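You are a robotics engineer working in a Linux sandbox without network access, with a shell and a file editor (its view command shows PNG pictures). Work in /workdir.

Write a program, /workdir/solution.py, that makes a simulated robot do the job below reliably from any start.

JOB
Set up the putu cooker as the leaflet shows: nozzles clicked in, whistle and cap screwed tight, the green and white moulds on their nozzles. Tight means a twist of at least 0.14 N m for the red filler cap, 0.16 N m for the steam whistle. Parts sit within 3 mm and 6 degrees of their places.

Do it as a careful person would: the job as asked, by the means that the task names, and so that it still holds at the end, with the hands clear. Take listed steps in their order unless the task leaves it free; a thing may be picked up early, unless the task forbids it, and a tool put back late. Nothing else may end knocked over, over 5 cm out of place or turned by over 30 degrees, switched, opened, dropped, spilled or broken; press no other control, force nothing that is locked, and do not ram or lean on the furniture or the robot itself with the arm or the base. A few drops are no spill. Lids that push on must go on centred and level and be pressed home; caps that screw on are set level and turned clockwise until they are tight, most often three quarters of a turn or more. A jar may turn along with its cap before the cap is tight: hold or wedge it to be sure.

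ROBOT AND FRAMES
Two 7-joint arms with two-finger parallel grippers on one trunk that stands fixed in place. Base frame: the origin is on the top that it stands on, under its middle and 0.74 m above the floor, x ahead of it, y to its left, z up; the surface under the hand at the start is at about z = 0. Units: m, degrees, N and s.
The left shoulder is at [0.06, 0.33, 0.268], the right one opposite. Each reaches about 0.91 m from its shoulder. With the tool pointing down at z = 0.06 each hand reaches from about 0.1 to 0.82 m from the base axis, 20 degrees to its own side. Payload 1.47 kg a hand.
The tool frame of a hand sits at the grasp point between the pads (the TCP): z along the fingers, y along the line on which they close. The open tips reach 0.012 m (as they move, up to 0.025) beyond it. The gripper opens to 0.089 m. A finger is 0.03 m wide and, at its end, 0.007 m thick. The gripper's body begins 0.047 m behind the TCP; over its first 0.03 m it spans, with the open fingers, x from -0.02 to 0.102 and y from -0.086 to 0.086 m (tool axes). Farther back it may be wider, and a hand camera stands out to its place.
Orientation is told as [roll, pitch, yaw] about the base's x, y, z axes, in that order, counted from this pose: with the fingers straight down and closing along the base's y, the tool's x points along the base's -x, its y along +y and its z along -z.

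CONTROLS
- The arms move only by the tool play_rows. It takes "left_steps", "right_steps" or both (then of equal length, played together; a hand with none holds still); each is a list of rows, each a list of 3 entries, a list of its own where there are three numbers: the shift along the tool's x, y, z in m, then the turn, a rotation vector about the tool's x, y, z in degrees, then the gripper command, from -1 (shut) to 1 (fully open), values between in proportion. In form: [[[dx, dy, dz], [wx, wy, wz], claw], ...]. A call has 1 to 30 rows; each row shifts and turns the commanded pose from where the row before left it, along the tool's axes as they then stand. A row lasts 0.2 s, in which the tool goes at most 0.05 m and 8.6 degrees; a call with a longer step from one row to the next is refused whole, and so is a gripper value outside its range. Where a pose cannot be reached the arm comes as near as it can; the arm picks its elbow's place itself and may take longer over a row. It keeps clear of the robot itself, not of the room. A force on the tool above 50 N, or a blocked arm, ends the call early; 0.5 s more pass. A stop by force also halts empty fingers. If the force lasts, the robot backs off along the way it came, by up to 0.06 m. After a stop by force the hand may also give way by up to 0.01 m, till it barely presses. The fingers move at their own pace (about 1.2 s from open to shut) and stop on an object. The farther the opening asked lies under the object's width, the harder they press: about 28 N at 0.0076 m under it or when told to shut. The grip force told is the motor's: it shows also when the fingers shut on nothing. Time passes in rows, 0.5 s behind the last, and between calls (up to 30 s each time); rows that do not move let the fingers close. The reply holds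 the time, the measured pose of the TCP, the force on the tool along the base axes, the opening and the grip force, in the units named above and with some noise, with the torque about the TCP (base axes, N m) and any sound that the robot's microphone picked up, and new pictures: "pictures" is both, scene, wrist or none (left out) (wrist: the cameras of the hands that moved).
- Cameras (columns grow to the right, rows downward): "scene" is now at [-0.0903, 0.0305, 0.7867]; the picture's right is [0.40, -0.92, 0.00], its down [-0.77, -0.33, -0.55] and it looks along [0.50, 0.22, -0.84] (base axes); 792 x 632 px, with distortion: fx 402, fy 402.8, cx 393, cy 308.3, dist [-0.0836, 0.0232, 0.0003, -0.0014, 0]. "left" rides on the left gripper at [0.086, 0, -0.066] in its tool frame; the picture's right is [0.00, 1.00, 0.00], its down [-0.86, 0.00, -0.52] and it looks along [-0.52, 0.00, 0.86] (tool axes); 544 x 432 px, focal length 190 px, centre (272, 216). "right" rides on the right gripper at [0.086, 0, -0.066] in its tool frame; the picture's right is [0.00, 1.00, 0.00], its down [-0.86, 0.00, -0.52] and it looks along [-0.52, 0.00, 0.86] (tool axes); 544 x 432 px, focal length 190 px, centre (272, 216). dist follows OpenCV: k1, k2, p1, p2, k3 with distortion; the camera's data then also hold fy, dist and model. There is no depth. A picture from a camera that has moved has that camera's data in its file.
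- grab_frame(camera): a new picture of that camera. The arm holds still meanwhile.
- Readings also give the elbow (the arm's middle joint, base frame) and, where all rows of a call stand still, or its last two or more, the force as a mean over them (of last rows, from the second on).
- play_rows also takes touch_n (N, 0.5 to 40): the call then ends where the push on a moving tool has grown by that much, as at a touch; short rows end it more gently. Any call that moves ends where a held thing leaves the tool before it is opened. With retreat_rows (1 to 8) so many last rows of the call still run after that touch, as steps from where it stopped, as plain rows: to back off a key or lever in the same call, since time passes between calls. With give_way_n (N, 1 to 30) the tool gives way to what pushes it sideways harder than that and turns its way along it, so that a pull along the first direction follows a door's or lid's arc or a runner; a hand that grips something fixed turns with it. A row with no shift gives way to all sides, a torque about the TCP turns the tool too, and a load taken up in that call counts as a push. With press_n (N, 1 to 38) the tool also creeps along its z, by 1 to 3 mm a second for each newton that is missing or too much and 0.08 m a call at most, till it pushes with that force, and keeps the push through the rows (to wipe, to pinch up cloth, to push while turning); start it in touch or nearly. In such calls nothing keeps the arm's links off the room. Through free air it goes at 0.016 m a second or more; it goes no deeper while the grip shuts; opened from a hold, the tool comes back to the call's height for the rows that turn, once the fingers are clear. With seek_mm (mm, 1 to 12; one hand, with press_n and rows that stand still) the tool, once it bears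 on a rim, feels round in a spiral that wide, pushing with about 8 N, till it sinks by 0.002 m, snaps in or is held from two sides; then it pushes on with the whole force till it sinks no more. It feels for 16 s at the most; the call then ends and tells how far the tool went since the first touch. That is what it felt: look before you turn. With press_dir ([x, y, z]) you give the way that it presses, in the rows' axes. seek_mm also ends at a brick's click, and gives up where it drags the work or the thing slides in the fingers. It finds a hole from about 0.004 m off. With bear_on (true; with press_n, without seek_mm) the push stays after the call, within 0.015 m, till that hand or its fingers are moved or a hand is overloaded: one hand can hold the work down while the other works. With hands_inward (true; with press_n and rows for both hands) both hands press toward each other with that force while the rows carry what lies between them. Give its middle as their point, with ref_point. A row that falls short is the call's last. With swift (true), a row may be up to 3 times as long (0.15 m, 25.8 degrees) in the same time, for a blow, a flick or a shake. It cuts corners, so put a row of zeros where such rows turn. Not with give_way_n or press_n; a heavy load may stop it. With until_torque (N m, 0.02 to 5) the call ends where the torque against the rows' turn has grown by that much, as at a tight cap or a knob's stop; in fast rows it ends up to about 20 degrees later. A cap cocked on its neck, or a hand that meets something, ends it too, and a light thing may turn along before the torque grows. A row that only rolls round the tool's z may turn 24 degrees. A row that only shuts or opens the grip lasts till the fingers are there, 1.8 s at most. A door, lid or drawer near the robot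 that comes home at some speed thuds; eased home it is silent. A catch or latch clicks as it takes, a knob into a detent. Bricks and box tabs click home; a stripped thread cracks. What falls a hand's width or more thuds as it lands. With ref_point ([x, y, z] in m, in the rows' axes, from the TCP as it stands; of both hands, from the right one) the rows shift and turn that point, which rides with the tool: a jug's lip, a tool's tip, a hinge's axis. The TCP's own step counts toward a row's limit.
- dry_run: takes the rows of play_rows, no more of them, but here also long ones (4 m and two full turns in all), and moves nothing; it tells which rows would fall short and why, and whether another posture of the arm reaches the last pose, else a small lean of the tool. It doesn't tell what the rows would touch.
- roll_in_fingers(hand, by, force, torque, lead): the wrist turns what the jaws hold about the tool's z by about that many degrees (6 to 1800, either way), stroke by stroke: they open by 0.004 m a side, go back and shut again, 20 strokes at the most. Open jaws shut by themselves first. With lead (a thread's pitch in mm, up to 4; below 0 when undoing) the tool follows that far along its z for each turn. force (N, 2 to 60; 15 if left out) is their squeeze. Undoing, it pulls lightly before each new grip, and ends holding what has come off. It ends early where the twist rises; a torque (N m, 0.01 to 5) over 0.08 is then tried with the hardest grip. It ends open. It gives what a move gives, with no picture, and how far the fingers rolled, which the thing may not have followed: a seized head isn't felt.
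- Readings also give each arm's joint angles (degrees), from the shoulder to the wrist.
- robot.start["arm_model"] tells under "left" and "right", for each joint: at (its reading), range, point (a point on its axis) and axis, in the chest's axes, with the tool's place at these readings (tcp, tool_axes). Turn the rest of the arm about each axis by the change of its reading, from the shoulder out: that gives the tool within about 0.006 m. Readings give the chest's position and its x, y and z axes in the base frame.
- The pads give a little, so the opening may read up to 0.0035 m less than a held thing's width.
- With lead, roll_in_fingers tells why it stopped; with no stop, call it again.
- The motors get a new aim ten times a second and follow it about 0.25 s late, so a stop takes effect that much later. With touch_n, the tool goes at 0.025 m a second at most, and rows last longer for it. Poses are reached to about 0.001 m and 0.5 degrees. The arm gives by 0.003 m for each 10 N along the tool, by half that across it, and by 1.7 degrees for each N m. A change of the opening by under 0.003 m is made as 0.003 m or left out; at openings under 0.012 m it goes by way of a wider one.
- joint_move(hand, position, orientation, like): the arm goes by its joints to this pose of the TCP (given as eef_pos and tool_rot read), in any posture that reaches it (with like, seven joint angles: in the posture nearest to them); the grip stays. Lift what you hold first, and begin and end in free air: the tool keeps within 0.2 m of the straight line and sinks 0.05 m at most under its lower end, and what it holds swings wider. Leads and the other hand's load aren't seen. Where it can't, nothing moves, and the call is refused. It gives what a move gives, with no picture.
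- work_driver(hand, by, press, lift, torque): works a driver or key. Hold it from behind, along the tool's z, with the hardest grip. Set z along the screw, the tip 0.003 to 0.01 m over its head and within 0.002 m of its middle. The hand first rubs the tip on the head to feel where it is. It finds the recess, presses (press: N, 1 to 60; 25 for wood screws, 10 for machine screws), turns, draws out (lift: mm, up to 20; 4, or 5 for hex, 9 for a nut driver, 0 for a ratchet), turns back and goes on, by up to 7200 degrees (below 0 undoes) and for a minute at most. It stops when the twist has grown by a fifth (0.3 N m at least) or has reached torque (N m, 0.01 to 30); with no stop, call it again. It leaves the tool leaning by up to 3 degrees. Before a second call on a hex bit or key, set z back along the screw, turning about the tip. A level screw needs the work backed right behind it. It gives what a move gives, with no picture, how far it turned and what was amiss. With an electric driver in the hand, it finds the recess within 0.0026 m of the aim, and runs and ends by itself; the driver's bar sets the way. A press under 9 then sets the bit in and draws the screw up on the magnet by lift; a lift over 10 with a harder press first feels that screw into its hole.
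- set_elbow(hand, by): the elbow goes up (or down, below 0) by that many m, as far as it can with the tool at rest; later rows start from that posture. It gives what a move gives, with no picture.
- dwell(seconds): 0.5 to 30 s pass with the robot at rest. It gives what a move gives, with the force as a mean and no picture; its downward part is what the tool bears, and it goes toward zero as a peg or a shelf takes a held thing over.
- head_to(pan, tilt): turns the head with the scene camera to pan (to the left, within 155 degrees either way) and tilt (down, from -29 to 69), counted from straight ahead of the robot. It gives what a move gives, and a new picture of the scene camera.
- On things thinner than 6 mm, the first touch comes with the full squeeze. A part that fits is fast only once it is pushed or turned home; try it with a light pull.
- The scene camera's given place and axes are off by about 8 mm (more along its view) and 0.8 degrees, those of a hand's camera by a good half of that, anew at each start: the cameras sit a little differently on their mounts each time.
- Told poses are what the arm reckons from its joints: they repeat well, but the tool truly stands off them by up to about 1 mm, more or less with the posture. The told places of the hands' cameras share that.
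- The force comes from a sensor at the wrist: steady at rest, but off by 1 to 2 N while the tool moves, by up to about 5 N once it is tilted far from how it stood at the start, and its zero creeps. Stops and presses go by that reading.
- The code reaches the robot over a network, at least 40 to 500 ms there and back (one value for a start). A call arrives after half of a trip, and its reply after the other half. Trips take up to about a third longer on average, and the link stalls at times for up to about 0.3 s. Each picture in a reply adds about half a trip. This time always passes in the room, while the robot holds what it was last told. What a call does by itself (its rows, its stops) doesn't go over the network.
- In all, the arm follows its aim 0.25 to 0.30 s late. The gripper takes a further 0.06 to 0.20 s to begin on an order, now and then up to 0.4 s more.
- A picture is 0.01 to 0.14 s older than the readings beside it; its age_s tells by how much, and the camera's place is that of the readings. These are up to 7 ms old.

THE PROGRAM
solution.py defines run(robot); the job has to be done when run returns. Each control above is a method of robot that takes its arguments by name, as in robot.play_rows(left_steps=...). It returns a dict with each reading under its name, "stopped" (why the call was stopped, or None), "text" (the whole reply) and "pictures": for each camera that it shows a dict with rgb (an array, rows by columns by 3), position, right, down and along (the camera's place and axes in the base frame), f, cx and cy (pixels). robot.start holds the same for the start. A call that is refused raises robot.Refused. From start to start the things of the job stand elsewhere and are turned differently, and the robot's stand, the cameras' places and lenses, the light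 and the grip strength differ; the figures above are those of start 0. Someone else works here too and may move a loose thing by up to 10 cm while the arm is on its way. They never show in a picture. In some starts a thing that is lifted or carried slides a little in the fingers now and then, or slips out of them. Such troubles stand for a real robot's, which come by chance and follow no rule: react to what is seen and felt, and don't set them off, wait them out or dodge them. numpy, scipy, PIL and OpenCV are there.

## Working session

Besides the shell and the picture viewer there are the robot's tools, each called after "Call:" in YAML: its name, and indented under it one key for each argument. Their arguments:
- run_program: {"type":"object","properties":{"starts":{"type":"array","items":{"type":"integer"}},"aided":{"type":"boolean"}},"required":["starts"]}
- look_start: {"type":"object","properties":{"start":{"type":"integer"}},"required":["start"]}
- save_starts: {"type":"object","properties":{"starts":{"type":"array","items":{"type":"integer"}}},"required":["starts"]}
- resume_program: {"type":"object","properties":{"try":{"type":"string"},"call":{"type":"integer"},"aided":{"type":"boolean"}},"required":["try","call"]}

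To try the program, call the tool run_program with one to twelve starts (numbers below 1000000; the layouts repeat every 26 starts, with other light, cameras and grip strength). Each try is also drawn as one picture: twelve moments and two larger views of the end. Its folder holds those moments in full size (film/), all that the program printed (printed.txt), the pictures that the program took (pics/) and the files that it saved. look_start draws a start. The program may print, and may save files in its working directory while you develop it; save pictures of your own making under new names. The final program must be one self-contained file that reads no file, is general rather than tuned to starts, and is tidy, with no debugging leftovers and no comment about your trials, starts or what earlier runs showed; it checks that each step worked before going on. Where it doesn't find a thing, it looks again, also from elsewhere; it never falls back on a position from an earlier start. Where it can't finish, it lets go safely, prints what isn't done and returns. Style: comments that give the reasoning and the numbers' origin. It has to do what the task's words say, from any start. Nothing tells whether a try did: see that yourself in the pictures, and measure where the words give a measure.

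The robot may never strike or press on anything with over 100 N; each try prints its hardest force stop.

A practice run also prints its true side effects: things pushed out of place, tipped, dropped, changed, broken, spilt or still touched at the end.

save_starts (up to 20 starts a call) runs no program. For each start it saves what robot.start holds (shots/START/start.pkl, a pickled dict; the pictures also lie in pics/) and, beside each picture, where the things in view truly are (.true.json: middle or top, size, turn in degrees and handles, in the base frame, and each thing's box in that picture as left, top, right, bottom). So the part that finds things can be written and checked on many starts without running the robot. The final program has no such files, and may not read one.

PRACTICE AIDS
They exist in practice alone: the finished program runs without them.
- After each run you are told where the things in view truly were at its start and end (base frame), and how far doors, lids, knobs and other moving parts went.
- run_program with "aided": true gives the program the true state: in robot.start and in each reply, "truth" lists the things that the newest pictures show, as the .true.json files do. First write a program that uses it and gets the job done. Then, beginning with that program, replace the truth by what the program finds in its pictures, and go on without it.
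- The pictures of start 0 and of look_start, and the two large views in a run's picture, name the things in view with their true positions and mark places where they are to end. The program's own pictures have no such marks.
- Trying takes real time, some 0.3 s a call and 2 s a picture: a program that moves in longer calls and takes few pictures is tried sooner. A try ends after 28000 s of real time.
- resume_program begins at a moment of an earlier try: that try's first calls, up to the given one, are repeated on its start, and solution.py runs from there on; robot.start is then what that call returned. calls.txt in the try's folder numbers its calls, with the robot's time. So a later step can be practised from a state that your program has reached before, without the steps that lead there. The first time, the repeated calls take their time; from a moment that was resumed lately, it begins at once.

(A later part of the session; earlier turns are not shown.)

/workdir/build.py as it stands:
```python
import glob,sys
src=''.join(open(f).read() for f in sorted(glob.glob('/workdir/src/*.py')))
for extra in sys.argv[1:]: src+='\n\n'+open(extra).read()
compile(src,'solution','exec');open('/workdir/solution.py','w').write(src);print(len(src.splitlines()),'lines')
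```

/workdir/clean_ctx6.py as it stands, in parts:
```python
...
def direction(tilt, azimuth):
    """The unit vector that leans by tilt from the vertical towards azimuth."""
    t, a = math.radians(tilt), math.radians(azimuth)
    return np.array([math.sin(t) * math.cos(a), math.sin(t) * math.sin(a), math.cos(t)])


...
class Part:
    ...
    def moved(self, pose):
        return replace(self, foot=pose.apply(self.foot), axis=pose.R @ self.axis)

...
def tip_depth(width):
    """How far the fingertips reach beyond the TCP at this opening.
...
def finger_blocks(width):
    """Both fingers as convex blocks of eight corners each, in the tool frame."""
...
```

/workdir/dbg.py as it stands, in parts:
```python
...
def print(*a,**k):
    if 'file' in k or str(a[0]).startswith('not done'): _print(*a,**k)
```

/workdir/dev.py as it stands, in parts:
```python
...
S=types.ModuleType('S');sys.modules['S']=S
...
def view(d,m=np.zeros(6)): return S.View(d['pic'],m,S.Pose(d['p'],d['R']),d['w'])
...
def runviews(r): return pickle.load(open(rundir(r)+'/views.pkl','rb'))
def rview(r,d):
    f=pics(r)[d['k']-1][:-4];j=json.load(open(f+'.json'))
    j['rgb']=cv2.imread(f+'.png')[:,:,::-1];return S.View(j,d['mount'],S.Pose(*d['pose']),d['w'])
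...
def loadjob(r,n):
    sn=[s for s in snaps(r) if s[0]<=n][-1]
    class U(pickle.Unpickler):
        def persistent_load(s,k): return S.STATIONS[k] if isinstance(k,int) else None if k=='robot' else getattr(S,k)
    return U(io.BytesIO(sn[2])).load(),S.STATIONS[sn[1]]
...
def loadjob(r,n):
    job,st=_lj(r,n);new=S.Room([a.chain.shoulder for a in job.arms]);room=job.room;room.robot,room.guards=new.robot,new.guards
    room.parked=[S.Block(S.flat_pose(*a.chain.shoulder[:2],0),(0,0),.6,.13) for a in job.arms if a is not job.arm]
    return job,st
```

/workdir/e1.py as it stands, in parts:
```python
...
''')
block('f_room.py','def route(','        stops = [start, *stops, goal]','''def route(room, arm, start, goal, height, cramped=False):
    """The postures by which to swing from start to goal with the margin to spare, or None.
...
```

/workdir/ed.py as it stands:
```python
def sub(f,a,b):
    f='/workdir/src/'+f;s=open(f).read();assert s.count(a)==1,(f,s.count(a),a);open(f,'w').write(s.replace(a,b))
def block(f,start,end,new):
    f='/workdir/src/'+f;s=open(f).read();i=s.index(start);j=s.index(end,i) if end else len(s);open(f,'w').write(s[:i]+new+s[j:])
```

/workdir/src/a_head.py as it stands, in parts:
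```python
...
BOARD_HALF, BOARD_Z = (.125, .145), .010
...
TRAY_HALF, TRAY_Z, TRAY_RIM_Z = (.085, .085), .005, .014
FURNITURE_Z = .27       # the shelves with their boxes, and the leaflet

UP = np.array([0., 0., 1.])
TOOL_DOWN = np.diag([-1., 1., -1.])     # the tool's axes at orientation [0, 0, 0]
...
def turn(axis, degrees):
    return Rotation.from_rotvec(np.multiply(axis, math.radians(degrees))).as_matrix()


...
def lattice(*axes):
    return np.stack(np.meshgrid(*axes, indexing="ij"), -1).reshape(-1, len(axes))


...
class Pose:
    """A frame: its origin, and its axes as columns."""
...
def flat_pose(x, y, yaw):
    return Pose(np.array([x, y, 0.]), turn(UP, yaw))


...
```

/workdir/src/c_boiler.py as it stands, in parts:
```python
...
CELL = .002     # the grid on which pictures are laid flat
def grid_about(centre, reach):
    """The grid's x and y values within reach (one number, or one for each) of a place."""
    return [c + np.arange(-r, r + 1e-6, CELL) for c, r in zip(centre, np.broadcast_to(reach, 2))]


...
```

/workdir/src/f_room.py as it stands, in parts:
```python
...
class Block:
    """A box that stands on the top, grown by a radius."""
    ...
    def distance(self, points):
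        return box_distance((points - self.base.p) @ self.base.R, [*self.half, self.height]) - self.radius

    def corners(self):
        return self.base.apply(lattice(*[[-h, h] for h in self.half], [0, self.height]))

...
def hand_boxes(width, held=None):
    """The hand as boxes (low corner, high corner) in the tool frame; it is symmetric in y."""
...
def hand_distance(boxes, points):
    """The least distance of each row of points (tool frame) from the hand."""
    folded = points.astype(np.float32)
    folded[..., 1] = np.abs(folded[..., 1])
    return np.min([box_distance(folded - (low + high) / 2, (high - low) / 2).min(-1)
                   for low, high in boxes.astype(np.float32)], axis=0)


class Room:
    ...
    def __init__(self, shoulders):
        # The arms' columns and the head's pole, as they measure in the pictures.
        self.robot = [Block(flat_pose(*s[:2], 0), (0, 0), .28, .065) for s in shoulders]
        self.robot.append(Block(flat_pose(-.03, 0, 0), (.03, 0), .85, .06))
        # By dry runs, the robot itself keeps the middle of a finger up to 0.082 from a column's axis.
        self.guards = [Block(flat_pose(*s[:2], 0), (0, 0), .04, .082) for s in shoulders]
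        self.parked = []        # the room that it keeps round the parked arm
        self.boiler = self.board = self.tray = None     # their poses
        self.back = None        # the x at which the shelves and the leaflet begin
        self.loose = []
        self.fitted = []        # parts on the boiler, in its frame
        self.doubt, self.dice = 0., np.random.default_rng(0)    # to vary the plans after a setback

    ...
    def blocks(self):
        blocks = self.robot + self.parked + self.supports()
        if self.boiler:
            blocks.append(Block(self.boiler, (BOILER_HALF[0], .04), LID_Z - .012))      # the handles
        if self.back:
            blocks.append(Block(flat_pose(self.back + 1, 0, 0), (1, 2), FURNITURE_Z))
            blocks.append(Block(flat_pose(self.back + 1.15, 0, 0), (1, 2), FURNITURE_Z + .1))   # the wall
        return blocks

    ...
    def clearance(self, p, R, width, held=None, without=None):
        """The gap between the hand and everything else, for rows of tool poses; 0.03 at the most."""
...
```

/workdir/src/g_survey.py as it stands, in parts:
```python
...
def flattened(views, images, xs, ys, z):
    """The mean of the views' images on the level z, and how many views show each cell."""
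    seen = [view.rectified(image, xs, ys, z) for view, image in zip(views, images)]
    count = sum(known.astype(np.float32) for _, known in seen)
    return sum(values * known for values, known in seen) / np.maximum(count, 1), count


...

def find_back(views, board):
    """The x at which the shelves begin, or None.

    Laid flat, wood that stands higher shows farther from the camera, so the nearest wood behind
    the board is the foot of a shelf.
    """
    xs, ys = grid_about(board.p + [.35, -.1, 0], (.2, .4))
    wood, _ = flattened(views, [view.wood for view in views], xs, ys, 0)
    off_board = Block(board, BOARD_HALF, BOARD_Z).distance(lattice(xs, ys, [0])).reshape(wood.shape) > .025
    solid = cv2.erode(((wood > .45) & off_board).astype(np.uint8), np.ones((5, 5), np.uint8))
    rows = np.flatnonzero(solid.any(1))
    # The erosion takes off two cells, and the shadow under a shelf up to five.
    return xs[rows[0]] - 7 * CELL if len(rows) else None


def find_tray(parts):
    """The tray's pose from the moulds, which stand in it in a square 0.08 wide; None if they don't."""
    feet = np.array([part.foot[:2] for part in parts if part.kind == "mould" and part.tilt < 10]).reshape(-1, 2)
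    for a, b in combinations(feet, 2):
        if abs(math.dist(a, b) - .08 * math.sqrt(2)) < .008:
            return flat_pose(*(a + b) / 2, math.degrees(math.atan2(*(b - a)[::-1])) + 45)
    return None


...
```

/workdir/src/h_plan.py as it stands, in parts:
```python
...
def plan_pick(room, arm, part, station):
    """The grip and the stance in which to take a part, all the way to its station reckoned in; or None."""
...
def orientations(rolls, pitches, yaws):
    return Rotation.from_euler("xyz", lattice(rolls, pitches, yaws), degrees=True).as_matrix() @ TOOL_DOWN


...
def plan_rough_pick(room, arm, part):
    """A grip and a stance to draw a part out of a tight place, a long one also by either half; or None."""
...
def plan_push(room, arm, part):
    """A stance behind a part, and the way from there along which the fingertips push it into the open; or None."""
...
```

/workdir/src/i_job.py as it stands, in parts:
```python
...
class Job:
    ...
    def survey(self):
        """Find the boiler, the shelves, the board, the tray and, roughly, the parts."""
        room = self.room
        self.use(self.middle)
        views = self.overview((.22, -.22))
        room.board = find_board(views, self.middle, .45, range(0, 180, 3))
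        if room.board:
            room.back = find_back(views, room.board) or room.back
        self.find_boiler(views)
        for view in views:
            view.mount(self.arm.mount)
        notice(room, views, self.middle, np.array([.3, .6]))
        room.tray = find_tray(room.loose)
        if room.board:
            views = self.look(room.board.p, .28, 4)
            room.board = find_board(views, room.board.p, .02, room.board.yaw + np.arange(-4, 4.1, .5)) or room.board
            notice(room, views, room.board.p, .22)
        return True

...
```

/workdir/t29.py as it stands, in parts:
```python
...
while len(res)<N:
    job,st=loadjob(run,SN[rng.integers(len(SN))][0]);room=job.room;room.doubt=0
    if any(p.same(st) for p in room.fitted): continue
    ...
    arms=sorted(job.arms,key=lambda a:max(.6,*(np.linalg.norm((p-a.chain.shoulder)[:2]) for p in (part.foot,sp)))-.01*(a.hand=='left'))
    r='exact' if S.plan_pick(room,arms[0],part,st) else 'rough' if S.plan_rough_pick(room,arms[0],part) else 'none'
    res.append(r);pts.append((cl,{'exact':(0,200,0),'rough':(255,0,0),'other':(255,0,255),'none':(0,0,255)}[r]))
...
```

View /workdir/m.png

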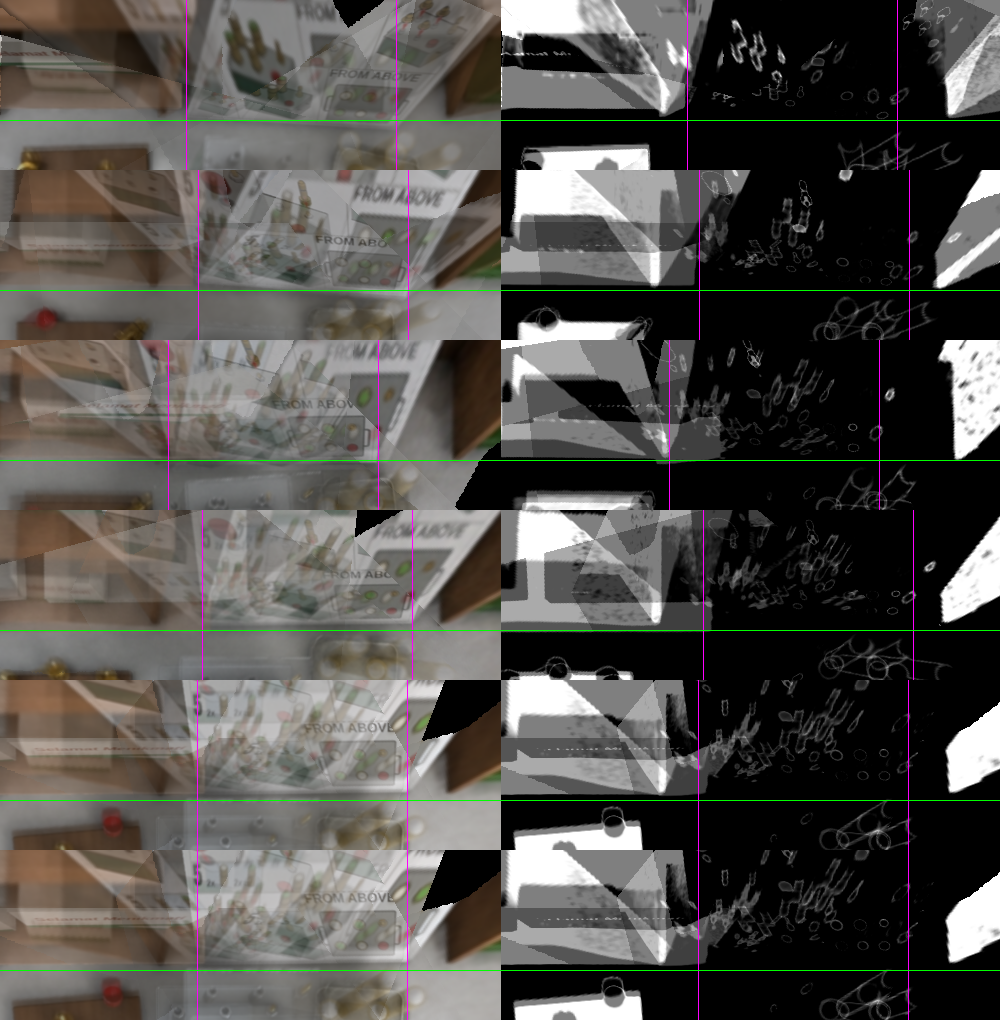

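```bash
cd /workdir && cat > e2.py <<'E'
from ed import *
block('g_survey.py','def find_back(views, board):','def find_tray(parts):','''def find_back(views, board):
    """The x at which the shelves begin, and the two y between which they leave a bay for the leaflet; or None.

    Laid flat, wood that stands higher shows farther from the camera, so the nearest wood behind
    the board is the foot of a shelf.
    """
    xs, ys = grid_about(board.p + [.35, -.3, 0], (.2, .6))
    wood, _ = flattened(views, [view.wood for view in views], xs, ys, 0)
    off_board = Block(board, BOARD_HALF, BOARD_Z).distance(lattice(xs, ys, [0])).reshape(wood.shape) > .025
    solid = cv2.erode(((wood > .45) & off_board).astype(np.uint8), np.ones((5, 5), np.uint8))
    rows = np.flatnonzero(solid.any(1))
    if not len(rows):
        return None
    feet = np.repeat(ys[solid[rows[0]:rows[0] + 25].any(0)], 2)
    widest = np.diff(feet).argmax()
    # The erosion takes off two cells, and the shadow under a shelf up to five. A shelf's top juts out sideways.
    return xs[rows[0]] - 7 * CELL, feet[widest:widest + 2] + [.04, -.04]


''')
sub('i_job.py','room.back = find_back(views, room.board) or room.back','room.back, room.bay = find_back(views, room.board) or (room.back, room.bay)')
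sub('f_room.py','''        self.loose = []
''','''        self.bay = (0, 0)       # the leaflet leans back between these two y
        self.loose = []
''')
sub('f_room.py','''            blocks.append(Block(flat_pose(self.back + 1, 0, 0), (1, 2), FURNITURE_Z))
''','''            # The hand goes into the bay only after a setback, as when a part has rolled there.
            for side, y in zip((-1, 1), self.bay if self.doubt else (.5, -.5)):
                blocks.append(Block(flat_pose(self.back + 1, y + side, 0), (1, 1), FURNITURE_Z))
            slope = Pose(np.array([self.back - .005, 0, 0]), turn([0, 1, 0], LEAFLET_LEAN))
            blocks.append(Block(slope @ flat_pose(.1, 0, 0), (.1, 2), FURNITURE_Z + .05))
''')
sub('a_head.py','''FURNITURE_Z = .27       # the shelves with their boxes, and the leaflet
''','''FURNITURE_Z = .27       # the shelves with their boxes, and the leaflet
LEAFLET_LEAN = 32       # from the vertical; 4 degrees less than it measures
''')
E
cat ed.py; python3 e2.py; cat > t38.py <<'E'
from dev import *
for r in sorted(x.split('/')[-1] for x in glob.glob('runs/03[12]*')):
    r=r+'' ; V=pickle.load(open(f'runs/{r}/views.pkl','rb'))
    import dev;dev.rundir=lambda r:f'/workdir/runs/{r}'
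    views=[dev.rview(r,d) for d in V[:4]];d=V[-1]
    L=[t for d in V for t in d['truth'] or [] if t['name']=='leaflet'][0]
    print(r,S.find_back(views,S.Pose(*d['board'])),round(d['back'],3),np.round([L['centre'][1]-.21,L['centre'][1]+.21,d['boiler'][0][1]],3))
E
python3 t38.py
```

```text
def sub(f,a,b):
    f='/workdir/src/'+f;s=open(f).read();assert s.count(a)==1,(f,s.count(a),a);open(f,'w').write(s.replace(a,b))
def block(f,start,end,new):
    f='/workdir/src/'+f;s=open(f).read();i=s.index(start);j=s.index(end,i) if end else len(s);open(f,'w').write(s[:i]+new+s[j:])
031_start10 (np.float64(0.5468080993785926), array([-0.4042,  0.0538])) 0.547 [-0.343  0.077  0.   ]
031_start2 (np.float64(0.5410050153049211), array([-0.2998,  0.1582])) 0.545 [-0.285  0.135  0.083]
031_start5 (np.float64(0.5479713101132646), array([-0.3521,  0.1159])) 0.548 [-0.332  0.088  0.04 ]
031_start7 (np.float64(0.5502621394371132), array([-0.3218,  0.1622])) 0.556 [-0.21   0.21   0.097]
032_start1 (np.float64(0.5394714574310258), array([-0.3616,  0.1144])) 0.543 [-0.288  0.132  0.035]
032_start12 (np.float64(0.544680912626931), array([-0.3578,  0.1222])) 0.545 [-0.315  0.105  0.049]
032_start13 (np.float64(0.5480904761904761), array([-0.3573,  0.1027])) 0.548 [-0.33   0.09   0.046]
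032_start9 (np.float64(0.5435518018560925), array([-0.2569,  0.2291])) 0.544 [-0.237  0.183  0.138]
```

```bash
cd /workdir && cat > t36.py <<'E'
from t14 import *
r,n='032_start12',1500
job,st=loadjob(r,n);room=job.room;room.doubt=.3;room.bay=(-.358,.122)
V=runviews(r)
c=[p for p in room.loose if p.kind==st.kind and p.tilt>60];print(len(c),[(p.name,p.centre) for p in room.loose])
part=c[0];arm=job.arm;print(arm.hand,part.centre,part.axis,[(p.name,p.moved(room.boiler).foot) for p in room.fitted])
cloud, others, ground = part.cloud(), S.cKDTree(room.cloud(part)), room.ground(part.centre)
gauges = [lambda points: others.query(points)[0]]
gauges += [block.distance for block in room.blocks() + room.guards if block.height > ground]
for az in (75,90,105,255,270,285):
    way=S.direction(90,az)
    gaps = np.array([[gauge(cloud + length * way).min() for gauge in gauges] for length in (0, .02, .04, .07)])
    print(az,(gaps < np.minimum(gaps[0], .003) - .003).any(),gaps.min(1))
R = S.orientations((-15, 0, 15), range(-45, 46, 15), range(0, 360, 30))
tips = R[:, :, 2] * S.tip_depth(S.SPARE)
tips[:, 2] = (R[:, 2] @ np.vstack(S.finger_blocks(S.SPARE)).T).min(1)
for az in (90,270):
    way=S.direction(90,az)
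    p=np.append((part.centre - .035 * way)[:2], ground + .003) - tips
    g=[room.clearance(p+w,R,S.SPARE,without=part) for w in (0*way,.04*way,.08*way,-S.RUN_UP*R[:,:,2])]
    print(az,[(x>.0015).sum() for x in g],(np.min(g,0)>.0015).sum())
t=time.time();print(S.plan_push(room,arm,part),time.time()-t)
E
time python3 t36.py
```

```text
1 [('mould', array([0.5135, 0.0526, 0.017 ]))]
right [0.5135 0.0526 0.017 ] [0.9884 0.1514 0.0074] [('cap', array([ 0.3474, -0.0225,  0.0855])), ('whistle', array([ 0.4346, -0.0229,  0.0914])), ('nozzle', array([0.43  , 0.1211, 0.087 ])), ('nozzle', array([0.4297, 0.0491, 0.087 ])), ('nozzle', array([0.35  , 0.1215, 0.087 ])), ('nozzle', array([0.3497, 0.0495, 0.087 ])), ('white mould', array([0.43  , 0.1211, 0.103 ])), ('green mould', array([0.4297, 0.0491, 0.103 ])), ('green mould', array([0.35  , 0.1215, 0.103 ]))]
75 True [-0.0081 -0.0125 -0.0168 -0.0234]
90 True [-0.0081 -0.0081 -0.0081 -0.0081]
105 True [-0.0081 -0.0041 -0.0094 -0.0173]
255 True [-0.0081 -0.0039 -0.009  -0.0166]
270 False [-0.0081 -0.0081 -0.0081 -0.0081]
285 True [-0.0081 -0.0125 -0.0168 -0.0234]
90 [np.int64(0), np.int64(0), np.int64(0), np.int64(53)] 0
270 [np.int64(0), np.int64(0), np.int64(0), np.int64(21)] 0
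None 0.3221871852874756
real	0m1.125s
user	0m1.266s
sys	0m0.064s
```

```bash
cd /workdir && cat >> t36.py <<'E'
boxes=S.hand_boxes(S.SPARE);corners = np.vstack([S.lattice(*box.T) for box in boxes]);corners = np.vstack([corners, corners * [1, -1, 1]])
way=S.direction(90,270);p=np.append((part.centre - .035 * way)[:2], ground + .003) - tips
pts=p[:,None]+corners@R.transpose(0,2,1)
D=np.array([pts[...,2].min(1)]+[b.distance(pts).min(1) for b in room.blocks()]+[S.hand_distance(boxes,(room.cloud(part)-p[:,None])@R)]).T
o=np.argsort(-D.min(1))[:8];print([(b.base.p.round(2).tolist(),b.height) for b in room.blocks()]);print(D[o].round(3));print(S.lattice((-15, 0, 15), range(-45, 46, 15), range(0, 360, 30))[o])
E
time python3 t36.py | tail -18
```

```text
None 0.32656216621398926
[([0.06, 0.33, 0.0], 0.28), ([0.06, -0.33, 0.0], 0.28), ([-0.03, 0.0, 0.0], 0.85), ([0.06, 0.33, 0.0], 0.6), ([0.39, 0.05, 0.0], 0.087), ([0.34, 0.33, 0.0], 0.01), ([0.43, -0.22, 0.0], 0.005), ([0.39, 0.05, 0.0], 0.075), ([1.54, -1.36, 0.0], 0.27), ([1.54, 1.12, 0.0], 0.27), ([0.62, 0.0, -0.05], 0.32), ([1.69, 0.0, 0.0], 0.37)]
[[ 0.002  0.391  0.478  0.384  0.326  0.008  0.118  0.143  0.044  0.299  0.009 -0.006  0.065  0.002]
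 [ 0.003  0.363  0.488  0.407  0.298 -0.007  0.105  0.172  0.032  0.345 -0.001 -0.004  0.093 -0.002]
 [ 0.002  0.398  0.438  0.404  0.333 -0.008  0.125  0.117  0.037  0.267  0.03  -0.005  0.098 -0.001]
 [ 0.002  0.398  0.474  0.396  0.333  0.024  0.115  0.175  0.05   0.347 -0.002 -0.008  0.046  0.008]
 [ 0.003  0.367  0.5    0.378  0.302  0.008  0.103  0.176  0.028  0.358 -0.003  0.002  0.079 -0.008]
 [ 0.002  0.409  0.476  0.422  0.344  0.002  0.119  0.147  0.047  0.342 -0.006 -0.009  0.082  0.011]
 [ 0.003  0.409  0.425  0.404  0.344 -0.009  0.122  0.102  0.034  0.278  0.026 -0.     0.131 -0.009]
 [ 0.003  0.397  0.429  0.404  0.332 -0.009  0.122  0.158  0.034  0.313 -0.001 -0.     0.131 -0.009]]
[[ 15  30 330]
 [  0  15 300]
 [ 15  45 300]
 [ 15  30   0]
 [  0  15 330]
 [ 15   0  90]
 [  0 -30  90]
 [  0  30 270]]
real	0m1.486s
user	0m1.540s
sys	0m0.132s
```

```bash
cd /workdir && python3 - <<'E'
from ed import *
sub('f_room.py','self.back - .005, 0, 0','self.back, 0, 0')
sub('a_head.py','LEAFLET_LEAN = 32       # from the vertical; 4 degrees less than it measures','LEAFLET_LEAN = 36       # from the vertical')
E
time python3 t36.py | grep -n -A1 -E "^(None|\(Stance)" | cut -c1-300; python3 t36.py | tail -16 | head -3
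```

```text
11:None 0.37922072410583496
12-[([0.06, 0.33, 0.0], 0.28), ([0.06, -0.33, 0.0], 0.28), ([-0.03, 0.0, 0.0], 0.85), ([0.06, 0.33, 0.0], 0.6), ([0.39, 0.05, 0.0], 0.087), ([0.34, 0.33, 0.0], 0.01), ([0.43, -0.22, 0.0], 0.005), ([0.39, 0.05, 0.0], 0.075), ([1.54, -1.36, 0.0], 0.27), ([1.54, 1.12, 0.0], 0.27), ([0.63, 0.0, -0.06], 
[[ 0.002  0.391  0.478  0.384  0.326  0.008  0.118  0.143  0.044  0.299  0.009  0.006  0.065  0.002]
 [ 0.002  0.398  0.474  0.396  0.333  0.024  0.115  0.175  0.05   0.347 -0.002  0.002  0.046  0.008]
 [ 0.003  0.386  0.486  0.414  0.321 -0.001  0.118  0.149  0.044  0.306  0.012 -0.002  0.072  0.006]
real	0m1.608s
user	0m1.597s
sys	0m0.158s
```

```bash
cd /workdir && python3 - <<'E'
s=open('t29.py').read()
s=s.replace("room=job.room;room.doubt=0","room=job.room;room.doubt=.3;room.bay=(room.boiler.p[1]-.39,room.boiler.p[1]+.075)")
s=s.replace("""    r='exact' if S.plan_pick(room,arms[0],part,st) else 'rough' if S.plan_rough_pick(room,arms[0],part) else 'none'""",
"""    room.parked=[S.Block(S.flat_pose(*arms[1].chain.shoulder[:2],0),(0,0),.6,.13)]
    r='exact' if S.plan_pick(room,arms[0],part,st) else 'rough' if S.plan_rough_pick(room,arms[0],part) else 'other' if S.plan_push(room,arms[0],part) else 'none'""")
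open('t29.py','w').write(s)
E
(OMP_NUM_THREADS=1 timeout 560 python3 t29.py 1 032_start12 45 > o1.txt 2>&1 &  OMP_NUM_THREADS=1 timeout 560 python3 t29.py 2 032_start9 45 > o2.txt 2>&1; wait); cat o1.txt o2.txt; python3 -c "
import cv2,numpy as np
cv2.imwrite('m.png',np.vstack([cv2.imread('m1.png'),cv2.imread('m2.png')]))"
```

```text
mould 90 [0.1435 0.3108 0.0179] [-0.2616 -0.2463  0.0179] 0.006
mould 90 [ 0.109  -0.2191  0.0179] [ 0.2683 -0.2806  0.0179] 0.03
whistle 96 [ 0.4657 -0.0943  0.0111] [0.1441 0.0755 0.0111] 0.005
Counter({'exact': 35, 'rough': 6, 'none': 3, 'other': 1})
cap 0 [0.4698 0.1887 0.0081] [-0.05    0.1099  0.0081] 0.007
Counter({'exact': 39, 'rough': 5, 'none': 1})
```

```bash
cd /workdir && grep -v "touch " runs/032_start9/log.txt | cut -c1-210 | head -40; cat sm.py
```

```text
[27 p9 42s] calibrate left True [ 0.0015  0.0002 -0.0057 -0.0002 -0.0037 -0.0025]
[35 p13 64s] survey B[0.3608 0.1384] -89.85 err[-0.2  0.4] back 0.544 tray [ 0.4402 -0.1188  0.    ] 10 [('green mould', [0.402, -0.078, 0.04], 0), ('white mould', [0.482, -0.081, 0.043], 0), ('green mould', [0
[44 p16 78s] found cap [0.2786 0.3322 0.0184] 0 err[-0.4  0.2 -0.6] tilt 0.0/0
[52 p17 96s]  closed  left w 0.0359 pitch 10 cost 0.57 lean 10 [  4. -26.   2. 178. -18.  31. 112.]
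[54 p17 98s] INJECT drop cap [0.3094 0.2744 0.1316] 0.21
[55 p17 100s]    heard thud play_rows
[56 p17 102s] SETBACK  w 0.0 cap the arm was stopped on its way: the held thing left the tool @ ['_deliver', 'deliver', 'travel']
[84 p29 138s]  searched [('green mould', [0.402, -0.078, 0.04], 0), ('white mould', [0.482, -0.081, 0.043], 0), ('green mould', [0.399, -0.157, 0.044], 0), ('white mould', [0.478, -0.16, 0.044], 0), ('whistle',
[91 p32 149s] found cap [0.3249 0.2758 0.0092] 0 err[-0.1 -0.2  0.2] tilt 0.0/0
[99 p33 162s]  closed  left w 0.0367 pitch 0 cost 1.28 lean 0 [  8. -13.   2. 170.   0.  23. 114.]
[103 p34 168s]  sight () True prior err[-2.5 -1.4  0.9] tilt 0.2/60 score 0.0 dfoot [-0. -0.  0.] dpitch -0.0 err[-2.5 -1.4  0.9] tilt 0.2/60 B[0.3604 0.138 ] -89.49 err[-0.6  0. ]
[107 p35 172s]  sight (None,) True prior err[-2.9 -1.8  0.3] tilt 0.2/60 score 0.0 dfoot [ 0. -0. -0.] dpitch -0.0 err[-2.9 -1.8  0.3] tilt 0.2/60 B[0.3604 0.1379] -89.52 err[-0.6 -0.1]
[217 p35 306s] SETBACK  w 0.0355 cap it doesn't go onto its station @ ['_deliver', 'deliver', 'set_on']
[224 p35 319s]  relayed [0.3737 0.418  0.0297] 180
[238 p41 340s] found cap [0.3496 0.4419 0.0195] 0 err[-0.4 -0.1  0.5] tilt 0.0/180
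[246 p42 356s]  closed  left w 0.0355 pitch 0 cost 0.57 lean 0 [-20.  -7.  -1. 162.  -0.  26.  -6.]
[251 p43 362s]  sight () True prior err[-0.1 -0.6  0.8] tilt 0.1/180 score 0.99 dfoot [ 0.1 -0.   1.1] dpitch -0.1 err[-0.1 -0.6 -0.3] tilt 0.2/180 B[0.3601 0.1379] -89.59 err[-0.9 -0.1]
[255 p44 367s]  sight (0.0987,) True prior err[-0.3  0.2  0.5] tilt 0.2/180 score 0.95 dfoot [ 0.1 -0.   0.7] dpitch -0.3 err[-0.3  0.2 -0.2] tilt 0.4/180 B[0.36  0.138] -89.46 err[-1.  0.]
[365 p44 504s] SETBACK  w 0.0355 cap it doesn't go onto its station @ ['_deliver', 'deliver', 'set_on']
[366 p44 508s]    STOPPED joint_move stopped (left hand): the held thing left the tool; the commanded pose is now the measured one
[366 p44 508s] SETBACK  w 0.0 cap the arm was stopped on its way: stopped (left hand): the held thing left the tool; the commanded pose is now the measured one @ ['_deliver', 'deliver', 'lay_aside', 'put_down',
[378 p49 524s] calibrate left True [ 0.0013  0.0005 -0.0057  0.0014 -0.0036 -0.0024]
[386 p53 535s]  searched [('green mould', [0.402, -0.078, 0.04], 0), ('white mould', [0.482, -0.081, 0.043], 0), ('green mould', [0.399, -0.157, 0.044], 0), ('white mould', [0.478, -0.16, 0.044], 0), ('whistle'
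[393 p56 545s] found cap [0.3728 0.1541 0.0942] 0 err[-0.2  0.1  0.2] tilt 0.0/180
[401 p57 560s]  closed  left w 0.0367 pitch 0 cost 0.57 lean 0 [ 30. -11.  -0. 149.  -0.  42.  -0.]
[404 p58 565s]  sight () True prior err[-0.1  0.4  0.7] tilt 0.1/180 score 1.0 dfoot [-0.1 -0.1  0.6] dpitch -0.1 err[-0.2  0.4  0.1] tilt 0.3/180 B[0.36   0.1382] -89.64 err[-1.   0.2]
[408 p59 570s]  sight (0.0987,) True prior err[-0.3  0.4  0.5] tilt 0.1/180 score 1.0 dfoot [-0.4 -0.1  0.7] dpitch -0.3 err[-0.4  0.  -0.2] tilt 0.4/180 B[0.3602 0.138 ] -89.67 err[-0.8 -0. ]
[518 p59 707s] SETBACK  w 0.0363 cap it doesn't go onto its station @ ['_deliver', 'deliver', 'set_on']
[524 p59 721s]  relayed [ 0.2541 -0.022   0.0078] 180
[530 p62 728s] found cap [ 0.2537 -0.0222  0.0096] 180 err[-0.3  0.8  0.6] tilt 179.7/180
[541 p63 750s]  closed  left w 0.0367 pitch 160 cost 0.57 lean 18 [ 69.   8.  -3. 147. -44.  24. -74.]
[549 p63 766s]  relayed [ 0.1541 -0.0431  0.0189] 90
[559 p66 780s] found cap [ 0.1552 -0.0405  0.0193] 89 err[0.2 0.5 0.3] tilt 88.9/90
[566 p67 797s]  closed  left w 0.0367 pitch -90 cost 0.5 lean 1 [ 67.   6.   8. 146.   0.  29.  45.]
[570 p67 808s]  relayed [ 0.1536 -0.0419  0.0195] 90
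[577 p70 816s] found cap [ 0.1551 -0.0435  0.0197] 90 err[0.1 0.5 0.7] tilt 90.0/90
[584 p71 828s]  closed  left w 0.0363 pitch 70 cost 1.1 lean 20 [ 75.   3.  -0. 154.  59.  17.  78.]
[590 p72 835s]  sight () True prior err[-0.4 -1.6  0.7] tilt 0.2/0 score 0.86 dfoot [ 0.3 -0.1  0.2] dpitch -0.1 err[-0.4 -1.3  0.9] tilt 0.2/0 B[0.3605 0.1372] -89.71 err[-0.5 -0.8]
[603 p74 854s]  inspect cap 0.0935 score 0.93 err[-0.4  0.8  0.6] tilt 0.0/0 B[0.3601 0.1381] -89.60 err[-0.9  0.1]
[627 p75 978s]  rolled 901 1 [0.3188 0.0658 0.1143] True
# short summary of a run's log: only the unusual lines
import sys,re,glob
for f in sorted(glob.glob(f'/workdir/runs/{sys.argv[1]}*/log.txt')):
    print('==',f.split('/')[-2]);L=open(f).read().split('\n');touch=0;last=''
    for l in L:
        keep=any(k in l for k in('SETBACK','STOPPED','REFUSED','relayed','end cpu','INJECT','PUSHED')) or ('heard' in l and 'snap' not in l)
        m=re.search(r'sight.*?(True|False) .*?score (\S+) dfoot \[(.*?)\] dpitch (\S+)',l)
        if m: keep=m[1]=='False' or (m[2]!='None' and float(m[2])<.6) or max(abs(float(x)) for x in m[3].split())>2 or abs(float(m[4]))>4 or 'sight ()' not in l
        m=re.search(r'prior err\[(.*?)\] tilt (\S+)/(\S+)',l)
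        if m: e=[float(x) for x in m[1].split()];keep=keep or max(abs(e[0]),abs(e[1]))>2 or not -4<e[2]<2.2 or abs(float(m[2])-float(m[3]))>4
        if 'touch 3' in l: touch+=1
        if 'inspect' in l or 'closed' in l:
            if touch>2: print('   pecks',touch)
            touch=0
        m=re.search(r'closed.*pitch (\S+).*lean (\d+)',l)
        if m: keep=abs(int(m[1]))>30 or int(m[2])>40 or 'ROUGH' in l
        m=re.search(r'inspect.*score (\S+)',l)
        if m: keep=float(m[1])<.6
        if ' rolled' in l and int(l.split('rolled')[1].split()[0])>15: keep=True
        m=re.search(r'found .*?\] (\d+) err',l)
        if m: keep=int(m[1])>5 and not ('whistle' in l and 90<int(m[1])<100 and 'INJ' not in ''.join(L[:L.index(l)]))
        if keep and l[18:60]!=last: print(l[:int(sys.argv[2]) if len(sys.argv)>2 else 190]);last=l[18:60]
```

```bash
cd /workdir && python3 build.py dbg.py
```

```text
2274 lines
```

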